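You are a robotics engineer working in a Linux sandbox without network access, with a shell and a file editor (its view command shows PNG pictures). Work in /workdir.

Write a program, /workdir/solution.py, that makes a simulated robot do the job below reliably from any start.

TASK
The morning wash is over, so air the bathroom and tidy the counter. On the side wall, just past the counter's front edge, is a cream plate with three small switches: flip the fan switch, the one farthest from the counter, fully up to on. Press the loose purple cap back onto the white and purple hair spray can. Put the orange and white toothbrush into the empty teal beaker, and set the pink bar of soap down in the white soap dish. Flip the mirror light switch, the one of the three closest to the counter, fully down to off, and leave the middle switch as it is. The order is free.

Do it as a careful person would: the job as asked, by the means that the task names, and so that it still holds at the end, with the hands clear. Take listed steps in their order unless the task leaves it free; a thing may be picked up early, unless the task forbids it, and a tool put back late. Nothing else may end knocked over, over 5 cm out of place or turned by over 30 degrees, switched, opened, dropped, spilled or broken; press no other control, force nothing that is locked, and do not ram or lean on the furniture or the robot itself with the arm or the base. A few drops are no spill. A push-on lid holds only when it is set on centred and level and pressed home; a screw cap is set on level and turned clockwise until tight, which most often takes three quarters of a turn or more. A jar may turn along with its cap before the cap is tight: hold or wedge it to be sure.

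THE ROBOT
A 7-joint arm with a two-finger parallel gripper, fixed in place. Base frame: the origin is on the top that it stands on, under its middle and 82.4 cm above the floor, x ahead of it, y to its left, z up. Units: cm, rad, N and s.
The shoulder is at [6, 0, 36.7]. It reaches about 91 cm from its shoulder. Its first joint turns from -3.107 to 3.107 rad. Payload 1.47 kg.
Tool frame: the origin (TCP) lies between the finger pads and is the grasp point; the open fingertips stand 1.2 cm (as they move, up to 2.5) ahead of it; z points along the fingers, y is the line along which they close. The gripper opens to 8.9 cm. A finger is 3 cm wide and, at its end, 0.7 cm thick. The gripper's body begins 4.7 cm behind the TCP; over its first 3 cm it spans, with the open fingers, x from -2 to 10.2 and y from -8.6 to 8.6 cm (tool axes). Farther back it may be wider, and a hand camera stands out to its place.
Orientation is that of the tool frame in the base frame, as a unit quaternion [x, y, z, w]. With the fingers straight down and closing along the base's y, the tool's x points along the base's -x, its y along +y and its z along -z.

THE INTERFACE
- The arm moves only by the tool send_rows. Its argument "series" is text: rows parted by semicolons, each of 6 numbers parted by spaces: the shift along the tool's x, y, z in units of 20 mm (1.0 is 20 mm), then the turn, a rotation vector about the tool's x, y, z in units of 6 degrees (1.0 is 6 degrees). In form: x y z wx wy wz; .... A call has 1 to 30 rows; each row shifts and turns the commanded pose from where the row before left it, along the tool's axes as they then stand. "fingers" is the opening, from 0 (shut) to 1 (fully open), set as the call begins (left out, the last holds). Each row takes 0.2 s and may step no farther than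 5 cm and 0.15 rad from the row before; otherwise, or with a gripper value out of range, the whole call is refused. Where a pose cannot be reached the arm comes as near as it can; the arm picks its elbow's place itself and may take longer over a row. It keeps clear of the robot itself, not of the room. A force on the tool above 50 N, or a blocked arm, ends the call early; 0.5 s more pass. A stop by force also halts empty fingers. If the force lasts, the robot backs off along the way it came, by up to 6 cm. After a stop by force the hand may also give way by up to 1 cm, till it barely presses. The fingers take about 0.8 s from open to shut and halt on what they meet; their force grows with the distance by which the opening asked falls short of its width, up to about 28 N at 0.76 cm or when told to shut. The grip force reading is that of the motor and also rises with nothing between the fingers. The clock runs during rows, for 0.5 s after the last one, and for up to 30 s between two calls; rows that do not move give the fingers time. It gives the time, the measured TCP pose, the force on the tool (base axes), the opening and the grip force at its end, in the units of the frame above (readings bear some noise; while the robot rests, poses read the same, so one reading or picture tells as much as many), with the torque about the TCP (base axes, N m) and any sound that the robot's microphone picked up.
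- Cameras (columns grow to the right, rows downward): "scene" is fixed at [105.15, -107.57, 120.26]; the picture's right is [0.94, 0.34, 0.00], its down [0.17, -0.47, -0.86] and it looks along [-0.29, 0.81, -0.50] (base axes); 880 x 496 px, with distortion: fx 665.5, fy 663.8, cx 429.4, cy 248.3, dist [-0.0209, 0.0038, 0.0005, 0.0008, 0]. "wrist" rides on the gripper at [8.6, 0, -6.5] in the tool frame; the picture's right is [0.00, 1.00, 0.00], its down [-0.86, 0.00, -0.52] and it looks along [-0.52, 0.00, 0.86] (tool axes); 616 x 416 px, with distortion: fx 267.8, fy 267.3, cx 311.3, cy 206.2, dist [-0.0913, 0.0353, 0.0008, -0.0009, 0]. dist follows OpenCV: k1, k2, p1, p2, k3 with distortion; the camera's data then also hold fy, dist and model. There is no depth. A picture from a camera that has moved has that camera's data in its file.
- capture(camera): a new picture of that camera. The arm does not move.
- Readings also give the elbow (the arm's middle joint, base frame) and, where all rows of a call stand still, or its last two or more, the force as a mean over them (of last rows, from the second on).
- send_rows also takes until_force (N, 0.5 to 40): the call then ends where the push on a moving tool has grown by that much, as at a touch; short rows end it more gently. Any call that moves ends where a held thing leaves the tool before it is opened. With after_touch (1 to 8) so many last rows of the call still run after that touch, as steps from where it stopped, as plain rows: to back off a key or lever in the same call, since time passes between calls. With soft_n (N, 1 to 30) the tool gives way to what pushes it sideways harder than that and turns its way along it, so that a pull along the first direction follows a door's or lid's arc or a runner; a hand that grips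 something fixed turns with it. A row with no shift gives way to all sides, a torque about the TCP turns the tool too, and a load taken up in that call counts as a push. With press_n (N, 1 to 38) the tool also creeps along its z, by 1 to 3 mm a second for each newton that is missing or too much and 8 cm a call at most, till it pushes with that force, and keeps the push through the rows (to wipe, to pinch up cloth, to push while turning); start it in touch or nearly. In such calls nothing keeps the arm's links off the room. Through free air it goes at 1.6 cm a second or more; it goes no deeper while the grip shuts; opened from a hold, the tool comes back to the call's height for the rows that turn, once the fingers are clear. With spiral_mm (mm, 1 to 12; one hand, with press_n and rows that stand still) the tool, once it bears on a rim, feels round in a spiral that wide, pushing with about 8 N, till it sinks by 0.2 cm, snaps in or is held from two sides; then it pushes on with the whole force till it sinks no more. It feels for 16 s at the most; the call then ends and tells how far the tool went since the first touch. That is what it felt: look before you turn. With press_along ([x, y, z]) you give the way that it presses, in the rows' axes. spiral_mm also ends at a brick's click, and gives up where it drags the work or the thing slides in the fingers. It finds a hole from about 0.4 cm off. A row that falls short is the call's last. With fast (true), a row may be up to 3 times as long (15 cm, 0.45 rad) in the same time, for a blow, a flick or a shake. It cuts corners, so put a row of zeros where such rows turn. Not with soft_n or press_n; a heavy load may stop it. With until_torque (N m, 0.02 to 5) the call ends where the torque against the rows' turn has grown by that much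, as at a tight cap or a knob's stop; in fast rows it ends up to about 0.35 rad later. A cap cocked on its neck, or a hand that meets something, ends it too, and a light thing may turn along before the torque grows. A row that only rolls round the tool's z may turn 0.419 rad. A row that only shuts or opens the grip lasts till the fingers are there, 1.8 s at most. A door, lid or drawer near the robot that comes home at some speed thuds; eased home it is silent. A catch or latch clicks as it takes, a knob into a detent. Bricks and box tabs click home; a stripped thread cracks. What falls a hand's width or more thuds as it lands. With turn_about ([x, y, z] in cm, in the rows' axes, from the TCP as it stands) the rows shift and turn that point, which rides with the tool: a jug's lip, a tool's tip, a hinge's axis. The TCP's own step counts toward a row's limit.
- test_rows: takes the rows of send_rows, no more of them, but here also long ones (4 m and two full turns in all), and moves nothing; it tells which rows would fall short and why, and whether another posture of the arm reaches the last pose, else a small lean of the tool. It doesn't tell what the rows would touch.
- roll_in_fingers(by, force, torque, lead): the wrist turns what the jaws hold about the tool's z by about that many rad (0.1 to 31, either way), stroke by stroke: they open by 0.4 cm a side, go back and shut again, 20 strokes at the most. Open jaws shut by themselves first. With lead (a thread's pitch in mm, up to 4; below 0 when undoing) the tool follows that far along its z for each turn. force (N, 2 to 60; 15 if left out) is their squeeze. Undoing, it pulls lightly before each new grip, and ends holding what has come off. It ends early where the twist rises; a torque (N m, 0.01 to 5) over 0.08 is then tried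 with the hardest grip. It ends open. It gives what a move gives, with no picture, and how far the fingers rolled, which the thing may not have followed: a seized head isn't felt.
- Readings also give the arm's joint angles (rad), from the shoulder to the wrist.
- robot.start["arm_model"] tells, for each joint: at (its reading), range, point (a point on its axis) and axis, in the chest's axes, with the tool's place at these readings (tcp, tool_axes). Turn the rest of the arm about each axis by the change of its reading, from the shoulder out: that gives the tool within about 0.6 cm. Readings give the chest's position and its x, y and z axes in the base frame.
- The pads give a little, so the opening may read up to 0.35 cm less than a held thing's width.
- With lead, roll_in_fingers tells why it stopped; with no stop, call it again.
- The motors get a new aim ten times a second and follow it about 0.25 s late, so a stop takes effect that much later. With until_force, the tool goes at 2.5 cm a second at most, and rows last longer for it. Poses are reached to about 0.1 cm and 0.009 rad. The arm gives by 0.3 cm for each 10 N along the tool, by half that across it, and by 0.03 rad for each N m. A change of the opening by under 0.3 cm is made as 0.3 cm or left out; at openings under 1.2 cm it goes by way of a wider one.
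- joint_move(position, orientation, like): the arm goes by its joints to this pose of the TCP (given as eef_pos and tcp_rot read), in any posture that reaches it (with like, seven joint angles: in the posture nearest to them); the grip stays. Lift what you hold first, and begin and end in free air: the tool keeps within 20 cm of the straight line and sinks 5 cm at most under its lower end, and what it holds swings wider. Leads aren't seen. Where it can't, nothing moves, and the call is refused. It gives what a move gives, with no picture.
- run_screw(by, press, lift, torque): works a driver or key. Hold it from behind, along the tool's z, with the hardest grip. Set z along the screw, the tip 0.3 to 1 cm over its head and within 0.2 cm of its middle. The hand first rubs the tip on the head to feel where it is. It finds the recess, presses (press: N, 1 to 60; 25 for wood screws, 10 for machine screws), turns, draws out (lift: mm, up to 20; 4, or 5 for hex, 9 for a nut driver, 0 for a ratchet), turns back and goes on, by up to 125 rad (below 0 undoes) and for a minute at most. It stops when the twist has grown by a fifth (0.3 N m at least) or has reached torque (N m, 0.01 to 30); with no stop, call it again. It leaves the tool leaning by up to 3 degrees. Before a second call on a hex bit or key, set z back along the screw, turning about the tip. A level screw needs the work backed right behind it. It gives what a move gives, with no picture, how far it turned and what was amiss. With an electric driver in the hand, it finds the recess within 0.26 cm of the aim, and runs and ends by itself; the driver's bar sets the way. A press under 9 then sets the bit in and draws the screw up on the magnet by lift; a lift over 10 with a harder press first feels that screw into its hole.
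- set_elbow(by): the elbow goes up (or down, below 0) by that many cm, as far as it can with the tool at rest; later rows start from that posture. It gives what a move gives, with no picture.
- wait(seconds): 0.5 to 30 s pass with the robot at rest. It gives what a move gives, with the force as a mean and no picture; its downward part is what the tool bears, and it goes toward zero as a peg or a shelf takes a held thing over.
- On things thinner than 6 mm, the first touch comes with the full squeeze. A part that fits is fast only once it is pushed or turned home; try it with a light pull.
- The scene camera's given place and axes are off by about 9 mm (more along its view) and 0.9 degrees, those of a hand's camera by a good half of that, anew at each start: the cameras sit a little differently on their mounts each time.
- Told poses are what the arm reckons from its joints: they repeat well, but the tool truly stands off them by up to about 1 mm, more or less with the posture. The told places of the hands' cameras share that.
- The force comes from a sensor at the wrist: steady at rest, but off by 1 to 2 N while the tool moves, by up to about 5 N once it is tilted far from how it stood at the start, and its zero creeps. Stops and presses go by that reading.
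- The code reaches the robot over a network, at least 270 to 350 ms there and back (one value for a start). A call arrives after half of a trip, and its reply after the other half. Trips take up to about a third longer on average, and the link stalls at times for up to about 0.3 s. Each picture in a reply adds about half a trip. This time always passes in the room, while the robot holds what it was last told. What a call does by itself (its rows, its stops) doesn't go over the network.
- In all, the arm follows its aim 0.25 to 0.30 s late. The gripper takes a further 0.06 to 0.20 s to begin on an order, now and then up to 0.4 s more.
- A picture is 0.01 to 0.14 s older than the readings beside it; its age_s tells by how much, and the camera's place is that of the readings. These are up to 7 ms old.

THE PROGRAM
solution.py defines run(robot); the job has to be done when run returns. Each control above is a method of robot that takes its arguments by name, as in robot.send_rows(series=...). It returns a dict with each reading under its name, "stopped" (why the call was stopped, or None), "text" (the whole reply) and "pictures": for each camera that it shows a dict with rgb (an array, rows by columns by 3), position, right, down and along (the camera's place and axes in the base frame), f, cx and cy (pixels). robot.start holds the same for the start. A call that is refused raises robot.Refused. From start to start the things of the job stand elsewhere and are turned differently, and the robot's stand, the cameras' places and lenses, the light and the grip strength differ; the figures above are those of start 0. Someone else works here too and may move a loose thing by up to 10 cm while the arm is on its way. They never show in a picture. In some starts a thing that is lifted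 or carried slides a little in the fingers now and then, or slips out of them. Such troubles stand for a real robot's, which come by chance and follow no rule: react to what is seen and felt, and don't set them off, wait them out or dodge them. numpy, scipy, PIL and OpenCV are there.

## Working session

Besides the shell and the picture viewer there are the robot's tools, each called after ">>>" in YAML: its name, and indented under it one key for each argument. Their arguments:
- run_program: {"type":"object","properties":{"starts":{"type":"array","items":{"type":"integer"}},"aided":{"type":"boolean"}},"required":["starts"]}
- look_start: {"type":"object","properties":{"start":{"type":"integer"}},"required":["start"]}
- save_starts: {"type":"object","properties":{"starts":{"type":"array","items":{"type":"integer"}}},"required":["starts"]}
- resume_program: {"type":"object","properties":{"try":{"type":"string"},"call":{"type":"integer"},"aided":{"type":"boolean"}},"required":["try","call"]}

Start 0 reads:
clock: 0.0
eef_pos: [39.09, -2.69, 60.19]
tcp_rot: [0.0, 1.0, 0.0, 0.0]
ft_force: [0.0, 0.0, 0.0]
wrist_torque: [0.0, 0.0, 0.0]
opening: 8.89
gripper_force: 0.0
joint angles: [-1.728, -0.752, 0.764, 1.491, 0.602, 2.154, 2.388]
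elbow: [12.28, 16.49, 60.69]
chest position: [-0.01, -0.0, 36.71]
chest axes: [[1.0, -0.0002, 0.0], [0.0002, 1.0, 0.0], [0.0, 0.0, 1.0]]
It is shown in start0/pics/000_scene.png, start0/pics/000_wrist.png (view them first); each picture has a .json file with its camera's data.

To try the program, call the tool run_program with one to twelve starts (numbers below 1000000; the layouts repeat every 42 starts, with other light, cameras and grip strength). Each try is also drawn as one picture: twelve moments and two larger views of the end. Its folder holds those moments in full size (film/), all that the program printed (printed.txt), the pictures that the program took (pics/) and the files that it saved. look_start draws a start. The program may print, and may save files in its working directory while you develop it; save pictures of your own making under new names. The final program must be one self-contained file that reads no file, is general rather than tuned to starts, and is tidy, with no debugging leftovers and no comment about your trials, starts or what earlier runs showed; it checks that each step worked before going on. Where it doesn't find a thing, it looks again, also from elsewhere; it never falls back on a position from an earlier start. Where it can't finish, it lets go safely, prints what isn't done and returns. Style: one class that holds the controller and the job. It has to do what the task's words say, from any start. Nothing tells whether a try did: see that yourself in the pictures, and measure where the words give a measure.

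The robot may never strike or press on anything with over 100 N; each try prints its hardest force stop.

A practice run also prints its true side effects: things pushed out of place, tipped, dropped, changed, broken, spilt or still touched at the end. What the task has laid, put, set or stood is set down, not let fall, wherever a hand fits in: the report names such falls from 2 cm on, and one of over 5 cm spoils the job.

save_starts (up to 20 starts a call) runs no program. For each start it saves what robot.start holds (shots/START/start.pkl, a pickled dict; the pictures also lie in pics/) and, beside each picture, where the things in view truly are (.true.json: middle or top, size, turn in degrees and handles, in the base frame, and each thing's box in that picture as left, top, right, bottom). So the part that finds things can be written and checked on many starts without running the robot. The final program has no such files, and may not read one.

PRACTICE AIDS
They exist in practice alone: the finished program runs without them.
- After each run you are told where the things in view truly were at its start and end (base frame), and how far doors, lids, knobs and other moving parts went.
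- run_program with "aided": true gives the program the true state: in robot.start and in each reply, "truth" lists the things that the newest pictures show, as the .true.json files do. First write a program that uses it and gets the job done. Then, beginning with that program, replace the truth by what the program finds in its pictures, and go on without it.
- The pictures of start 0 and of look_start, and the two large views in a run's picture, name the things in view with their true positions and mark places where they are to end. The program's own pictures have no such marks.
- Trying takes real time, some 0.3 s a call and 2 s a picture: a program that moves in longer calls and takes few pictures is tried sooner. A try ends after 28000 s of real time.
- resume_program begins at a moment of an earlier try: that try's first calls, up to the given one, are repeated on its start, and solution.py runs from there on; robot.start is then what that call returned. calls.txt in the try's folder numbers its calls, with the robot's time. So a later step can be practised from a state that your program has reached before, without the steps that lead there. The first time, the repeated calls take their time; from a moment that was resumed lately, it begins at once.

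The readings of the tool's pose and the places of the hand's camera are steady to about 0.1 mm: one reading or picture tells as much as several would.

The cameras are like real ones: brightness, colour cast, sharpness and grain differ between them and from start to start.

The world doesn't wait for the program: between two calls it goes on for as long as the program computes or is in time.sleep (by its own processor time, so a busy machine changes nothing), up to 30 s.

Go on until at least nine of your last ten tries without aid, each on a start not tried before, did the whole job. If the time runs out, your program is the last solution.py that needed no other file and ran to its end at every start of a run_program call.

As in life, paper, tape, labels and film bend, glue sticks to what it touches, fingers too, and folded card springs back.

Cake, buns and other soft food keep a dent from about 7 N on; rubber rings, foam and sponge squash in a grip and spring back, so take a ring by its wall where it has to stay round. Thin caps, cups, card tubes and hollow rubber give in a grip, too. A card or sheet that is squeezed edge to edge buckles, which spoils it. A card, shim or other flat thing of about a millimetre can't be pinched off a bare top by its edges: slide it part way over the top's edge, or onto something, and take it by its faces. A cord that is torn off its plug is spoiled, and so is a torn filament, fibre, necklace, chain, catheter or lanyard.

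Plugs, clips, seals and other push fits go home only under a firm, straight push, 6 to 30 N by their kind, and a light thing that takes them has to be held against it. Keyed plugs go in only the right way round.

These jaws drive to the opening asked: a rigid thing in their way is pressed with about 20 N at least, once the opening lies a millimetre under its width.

```bash
cd /workdir; ls -laR . | head -50; cat start0/pics/*.json; nproc; free -g; python3 -c "import sys, numpy, scipy, cv2, PIL; print(sys.version, numpy.__version__, scipy.__version__, cv2.__version__, PIL.__version__)"; pip list 2>/dev/null
```

```text
.:
total 16
drwxr-xr-x  4 agent agent 4096 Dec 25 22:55 .
drwxr-xr-x 22 root  root  4096 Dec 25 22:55 ..
drwxr-xr-x  2 agent agent 4096 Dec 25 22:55 pics
drwxr-xr-x  3 agent agent 4096 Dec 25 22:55 start0

./pics:
total 8
drwxr-xr-x 2 agent agent 4096 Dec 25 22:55 .
drwxr-xr-x 4 agent agent 4096 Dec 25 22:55 ..

./start0:
total 12
drwxr-xr-x 3 agent agent 4096 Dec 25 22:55 .
drwxr-xr-x 4 agent agent 4096 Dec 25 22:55 ..
drwxr-xr-x 2 agent agent 4096 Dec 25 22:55 pics

./start0/pics:
total 988
drwxr-xr-x 2 agent agent   4096 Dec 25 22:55 .
drwxr-xr-x 3 agent agent   4096 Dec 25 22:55 ..
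-rw-r--r-- 1 agent agent    276 Jan  1  1970 000_scene.json
-rw-r--r-- 1 agent agent 645973 Jan  1  1970 000_scene.png
-rw-r--r-- 1 agent agent    273 Jan  1  1970 000_wrist.json
-rw-r--r-- 1 agent agent 344100 Jan  1  1970 000_wrist.png
{"position": [105.15, -107.57, 120.26], "right": [0.9411, 0.3383, 0.0], "down": [0.1701, -0.4732, -0.8644], "along": [-0.2924, 0.8134, -0.5029], "f": 665.5, "cx": 429.4, "cy": 248.3, "fy": 663.8, "dist": [-0.0209, 0.0038, 0.0005, 0.0008, 0], "model": "radial", "age_s": 0.041}{"position": [30.45, -2.69, 66.75], "right": [0.0018, 1.0, -0.0008], "down": [0.8566, -0.0012, 0.5159], "along": [0.5159, -0.0016, -0.8566], "f": 267.8, "cx": 311.3, "cy": 206.2, "fy": 267.3, "dist": [-0.0913, 0.0353, 0.0008, -0.0009, 0], "model": "radial", "age_s": 0.048}2
               total        used        free      shared  buff/cache   available
Mem:               3           0           3           0           0           3
Swap:              0           0           0
3.13.15 (main, Aug  5 2026, 12:25:43) [GCC 15.3.0] 2.3.5 1.16.1 4.12.0 12.3.0
```

View /workdir/start0/pics/000_scene.png

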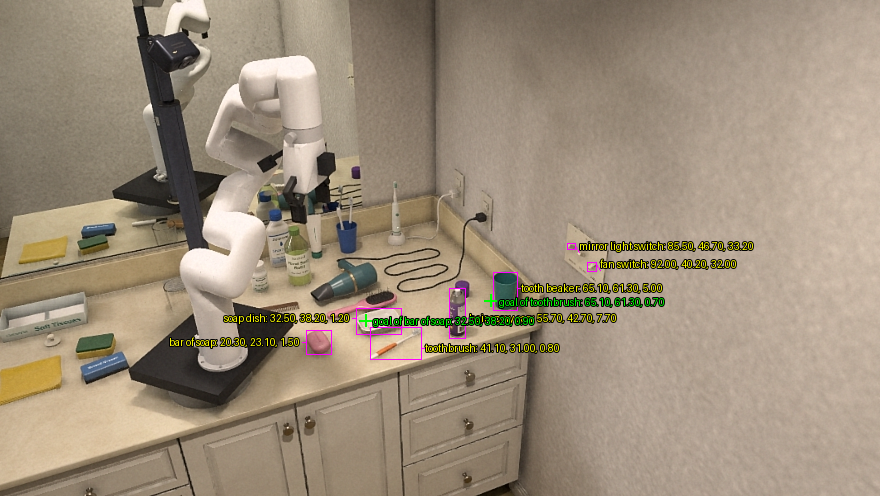

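View /workdir/start0/pics/000_wrist.png

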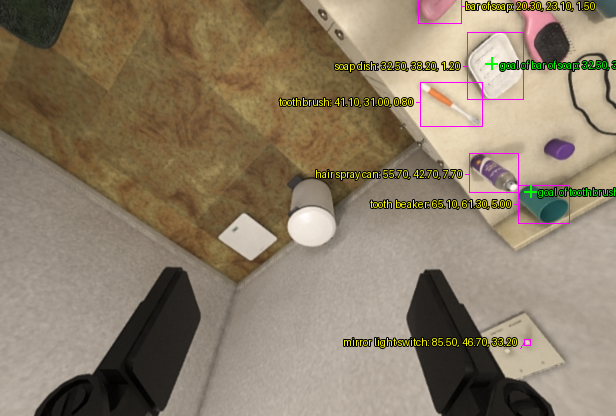

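>>> save_starts:
  starts: [0,1,2,3,4,5,6,7,8,9,10,11,12,13,14,15,16,17,18,19]

```text
shots/0: start.pkl, pics/000_scene.true.json, pics/000_wrist.true.json
shots/1: start.pkl, pics/000_scene.true.json, pics/000_wrist.true.json
shots/2: start.pkl, pics/000_scene.true.json, pics/000_wrist.true.json
shots/3: start.pkl, pics/000_scene.true.json, pics/000_wrist.true.json
shots/4: start.pkl, pics/000_scene.true.json, pics/000_wrist.true.json
shots/5: start.pkl, pics/000_scene.true.json, pics/000_wrist.true.json
shots/6: start.pkl, pics/000_scene.true.json, pics/000_wrist.true.json
shots/7: start.pkl, pics/000_scene.true.json, pics/000_wrist.true.json
shots/8: start.pkl, pics/000_scene.true.json, pics/000_wrist.true.json
shots/9: start.pkl, pics/000_scene.true.json, pics/000_wrist.true.json
shots/10: start.pkl, pics/000_scene.true.json, pics/000_wrist.true.json
shots/11: start.pkl, pics/000_scene.true.json, pics/000_wrist.true.json
shots/12: start.pkl, pics/000_scene.true.json, pics/000_wrist.true.json
shots/13: start.pkl, pics/000_scene.true.json, pics/000_wrist.true.json
shots/14: start.pkl, pics/000_scene.true.json, pics/000_wrist.true.json
shots/15: start.pkl, pics/000_scene.true.json, pics/000_wrist.true.json
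shots/16: start.pkl, pics/000_scene.true.json, pics/000_wrist.true.json
shots/17: start.pkl, pics/000_scene.true.json, pics/000_wrist.true.json
shots/18: start.pkl, pics/000_scene.true.json, pics/000_wrist.true.json
shots/19: start.pkl, pics/000_scene.true.json, pics/000_wrist.true.json
```

>>> look_start:
  start: 1

```text
clock: 0.0
eef_pos: [37.33, 12.5, 58.92]
tcp_rot: [0.0, 1.0, 0.0, 0.0]
ft_force: [0.0, 0.0, 0.0]
wrist_torque: [0.0, 0.0, 0.0]
opening: 8.88
gripper_force: 0.2
joint angles: [1.496, -0.499, -0.688, 1.58, -0.333, 1.941, -2.396]
elbow: [8.51, -10.68, 64.41]
chest position: [-0.0, 0.01, 36.7]
chest axes: [[1.0, 0.0, 0.0], [0.0, 1.0, 0.0], [0.0, 0.0, 1.0]]
pictures: runs/002_start1/pics/000_scene.png, runs/002_start1/pics/000_wrist.png
```

>>> save_starts:
  starts: [20,21,22,23,24,25,26,27,28,29,30,31,32,33,34,35,36,37,38,39]

```text
shots/20: start.pkl, pics/000_scene.true.json, pics/000_wrist.true.json
shots/21: start.pkl, pics/000_scene.true.json, pics/000_wrist.true.json
shots/22: start.pkl, pics/000_scene.true.json, pics/000_wrist.true.json
shots/23: start.pkl, pics/000_scene.true.json, pics/000_wrist.true.json
shots/24: start.pkl, pics/000_scene.true.json, pics/000_wrist.true.json
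shots/25: start.pkl, pics/000_scene.true.json, pics/000_wrist.true.json
shots/26: start.pkl, pics/000_scene.true.json, pics/000_wrist.true.json
shots/27: start.pkl, pics/000_scene.true.json, pics/000_wrist.true.json
shots/28: start.pkl, pics/000_scene.true.json, pics/000_wrist.true.json
shots/29: start.pkl, pics/000_scene.true.json, pics/000_wrist.true.json
shots/30: start.pkl, pics/000_scene.true.json, pics/000_wrist.true.json
shots/31: start.pkl, pics/000_scene.true.json, pics/000_wrist.true.json
shots/32: start.pkl, pics/000_scene.true.json, pics/000_wrist.true.json
shots/33: start.pkl, pics/000_scene.true.json, pics/000_wrist.true.json
shots/34: start.pkl, pics/000_scene.true.json, pics/000_wrist.true.json
shots/35: start.pkl, pics/000_scene.true.json, pics/000_wrist.true.json
shots/36: start.pkl, pics/000_scene.true.json, pics/000_wrist.true.json
shots/37: start.pkl, pics/000_scene.true.json, pics/000_wrist.true.json
shots/38: start.pkl, pics/000_scene.true.json, pics/000_wrist.true.json
shots/39: start.pkl, pics/000_scene.true.json, pics/000_wrist.true.json
```

```bash
cd /workdir; ls -R shots/0; cat shots/0/pics/*.true.json; python3 -c "
import pickle
d=pickle.load(open('shots/0/start.pkl','rb'))
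for k,v in d.items():
    if k=='pictures':
        for c,p in v.items(): print(c,{a:(b if a!='rgb' else b.shape) for a,b in p.items()})
    else: print(k,repr(v))
"
```

```text
shots/0:
pics
start.pkl

shots/0/pics:
000_scene.json
000_scene.png
000_scene.true.json
000_wrist.json
000_wrist.png
000_wrist.true.json
{"time_s": 0.0, "things": [{"name": "fan switch", "centre": [92.0, 40.2, 32.0], "handles": [[91.6, 39.8, 31.8]], "moves": "turns", "axis": [-0.71, 0.71, 0.0], "pivot": [92.8, 41.0, 32.6], "now": -26.0, "shut_open": [-26.0, 26.0], "box": [587, 262, 596, 271]}, {"name": "hair spray can", "centre": [55.7, 42.7, 7.7], "size": [4.8, 4.8, 15.4], "yaw": -50.0, "tilt": 0, "foot_top_z": [0.0, 15.4], "box": [449, 288, 465, 338]}, {"name": "toothbrush", "centre": [41.1, 31.0, 0.8], "size": [19.0, 1.5, 1.7], "yaw": 63.0, "tilt": 0, "foot_top_z": [0.0, 1.7], "handles": [[39.4, 27.6, 0.4]], "box": [370, 327, 421, 359]}, {"name": "tooth beaker", "centre": [65.1, 61.3, 5.0], "size": [7.4, 7.2, 10.0], "yaw": -33.0, "tilt": 1, "foot_top_z": [0.0, 10.1], "box": [493, 272, 517, 310]}, {"name": "bar of soap", "centre": [20.3, 23.1, 1.5], "size": [8.7, 5.7, 3.0], "yaw": 139.0, "tilt": 0, "foot_top_z": [0.0, 3.0], "box": [306, 330, 331, 354]}, {"name": "soap dish", "centre": [32.5, 38.2, 1.2], "size": [12.5, 9.0, 2.4], "yaw": 45.0, "tilt": 0, "foot_top_z": [0.0, 2.4], "box": [356, 308, 401, 334]}, {"name": "mirror light switch", "centre": [85.5, 46.7, 33.2], "handles": [[85.1, 46.4, 33.4]], "moves": "turns", "axis": [-0.71, 0.71, 0.0], "pivot": [86.3, 47.5, 32.6], "now": 26.0, "shut_open": [-26.0, 26.0], "box": [567, 243, 575, 249]}]}{"time_s": 0.0, "things": [{"name": "fan switch", "centre": [92.0, 40.2, 32.0], "handles": [[91.6, 39.8, 31.8]], "moves": "turns", "axis": [-0.71, 0.71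, 0.0], "pivot": [92.8, 41.0, 32.6], "now": -26.0, "shut_open": [-26.0, 26.0]}, {"name": "hair spray can", "centre": [55.7, 42.7, 7.7], "size": [4.8, 4.8, 15.4], "yaw": -50.0, "tilt": 0, "foot_top_z": [0.0, 15.4], "box": [469, 153, 518, 192]}, {"name": "toothbrush", "centre": [41.1, 31.0, 0.8], "size": [19.0, 1.5, 1.7], "yaw": 63.0, "tilt": 0, "foot_top_z": [0.0, 1.7], "handles": [[39.4, 27.6, 0.4]], "box": [420, 82, 482, 126]}, {"name": "tooth beaker", "centre": [65.1, 61.3, 5.0], "size": [7.4, 7.2, 10.0], "yaw": -33.0, "tilt": 1, "foot_top_z": [0.0, 10.1], "box": [518, 185, 569, 223]}, {"name": "bar of soap", "centre": [20.3, 23.1, 1.5], "size": [8.7, 5.7, 3.0], "yaw": 139.0, "tilt": 0, "foot_top_z": [0.0, 3.0], "box": [418, -5, 461, 23]}, {"name": "soap dish", "centre": [32.5, 38.2, 1.2], "size": [12.5, 9.0, 2.4], "yaw": 45.0, "tilt": 0, "foot_top_z": [0.0, 2.4], "box": [467, 32, 523, 99]}, {"name": "mirror light switch", "centre": [85.5, 46.7, 33.2], "handles": [[85.1, 46.4, 33.4]], "moves": "turns", "axis": [-0.71, 0.71, 0.0], "pivot": [86.3, 47.5, 32.6], "now": 26.0, "shut_open": [-26.0, 26.0], "box": [524, 339, 530, 345]}]}stopped None
text 'clock: 0.0\neef_pos: [39.09, -2.69, 60.19]\ntcp_rot: [0.0, 1.0, 0.0, 0.0]\nft_force: [0.0, 0.0, 0.0]\nwrist_torque: [0.0, 0.0, 0.0]\nopening: 8.89\ngripper_force: 0.0\njoint angles: [-1.728, -0.752, 0.764, 1.491, 0.602, 2.154, 2.388]\nelbow: [12.28, 16.49, 60.69]\nchest position: [-0.01, -0.0, 36.71]\nchest axes: [[1.0, -0.0002, 0.0], [0.0002, 1.0, 0.0], [0.0, 0.0, 1.0]]'
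clock 0.0
eef_pos [39.09, -2.69, 60.19]
tcp_rot [0.0, 1.0, 0.0, 0.0]
ft_force [0.0, 0.0, 0.0]
wrist_torque [0.0, 0.0, 0.0]
opening 8.89
gripper_force 0.0
joint angles [-1.728, -0.752, 0.764, 1.491, 0.602, 2.154, 2.388]
elbow [12.28, 16.49, 60.69]
chest position [-0.01, -0.0, 36.71]
chest axes [[1.0, -0.0002, 0.0], [0.0002, 1.0, 0.0], [0.0, 0.0, 1.0]]
scene {'position': array([ 105.15, -107.57,  120.26]), 'right': array([0.9411, 0.3383, 0.    ]), 'down': array([ 0.1701, -0.4732, -0.8644]), 'along': array([-0.2924,  0.8134, -0.5029]), 'f': 665.5, 'cx': 429.4, 'cy': 248.3, 'fy': 663.8, 'dist': array([-0.0209,  0.0038,  0.0005,  0.0008,  0.    ]), 'model': 'radial', 'age_s': 0.041, 'rgb': (496, 880, 3)}
wrist {'position': array([30.45, -2.69, 66.75]), 'right': array([ 1.8e-03,  1.0e+00, -8.0e-04]), 'down': array([ 0.8566, -0.0012,  0.5159]), 'along': array([ 0.5159, -0.0016, -0.8566]), 'f': 267.8, 'cx': 311.3, 'cy': 206.2, 'fy': 267.3, 'dist': array([-0.0913,  0.0353,  0.0008, -0.0009,  0.    ]), 'model': 'radial', 'age_s': 0.048, 'rgb': (416, 616, 3)}
arm_model {'at': [-1.72735, -0.75294, 0.76393, 1.48999, 0.60266, 2.15443, 2.38709], 'range': [[-3.05433, 3.05433], [-2.02458, 2.05949], [-3.05433, 3.05433], [-0.05236, 3.15905], [-3.05433, 3.05433], [-1.65806, 3.10669], [-3.05433, 3.05433]], 'point': [[6.0, 0.0, 0.0], [6.0, 0.0, 0.0], [9.12, 19.79, 21.38], [12.28, 16.49, 23.98], [33.54, 2.52, 48.18], [33.54, 2.52, 48.18], [39.08, -2.69, 38.48]], 'axis': [[0.0, 0.0, 1.0], [0.9878, -0.1559, 0.0], [0.1066, 0.6754, 0.7297], [0.792, 0.3859, -0.473], [0.6077, -0.5719, 0.551], [0.6852, 0.7283, 0.0001], [0.0, 0.0001, -1.0]], 'slides': [False, False, False, False, False, False, False], 'tcp': [39.08, -2.69, 23.5], 'tool_axes': [[-1.0, 0.0005, 0.0], [0.0005, 1.0, 0.0001], [0.0, 0.0001,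 -1.0]]}
```

View /workdir/runs/002_start1/pics/000_scene.png

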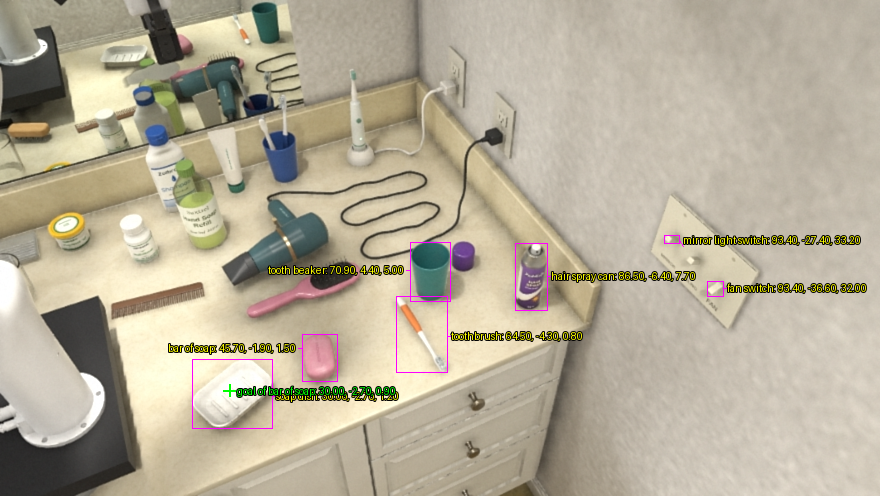

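>>> save_starts:
  starts: [40,41,42,43,44,45,46,47,48,49,50,51,52,53,54,55,56,57,58,59]

```text
shots/40: start.pkl, pics/000_scene.true.json, pics/000_wrist.true.json
shots/41: start.pkl, pics/000_scene.true.json, pics/000_wrist.true.json
shots/42: start.pkl, pics/000_scene.true.json, pics/000_wrist.true.json
shots/43: start.pkl, pics/000_scene.true.json, pics/000_wrist.true.json
shots/44: start.pkl, pics/000_scene.true.json, pics/000_wrist.true.json
shots/45: start.pkl, pics/000_scene.true.json, pics/000_wrist.true.json
shots/46: start.pkl, pics/000_scene.true.json, pics/000_wrist.true.json
shots/47: start.pkl, pics/000_scene.true.json, pics/000_wrist.true.json
shots/48: start.pkl, pics/000_scene.true.json, pics/000_wrist.true.json
shots/49: start.pkl, pics/000_scene.true.json, pics/000_wrist.true.json
shots/50: start.pkl, pics/000_scene.true.json, pics/000_wrist.true.json
shots/51: start.pkl, pics/000_scene.true.json, pics/000_wrist.true.json
shots/52: start.pkl, pics/000_scene.true.json, pics/000_wrist.true.json
shots/53: start.pkl, pics/000_scene.true.json, pics/000_wrist.true.json
shots/54: start.pkl, pics/000_scene.true.json, pics/000_wrist.true.json
shots/55: start.pkl, pics/000_scene.true.json, pics/000_wrist.true.json
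shots/56: start.pkl, pics/000_scene.true.json, pics/000_wrist.true.json
shots/57: start.pkl, pics/000_scene.true.json, pics/000_wrist.true.json
shots/58: start.pkl, pics/000_scene.true.json, pics/000_wrist.true.json
shots/59: start.pkl, pics/000_scene.true.json, pics/000_wrist.true.json
```

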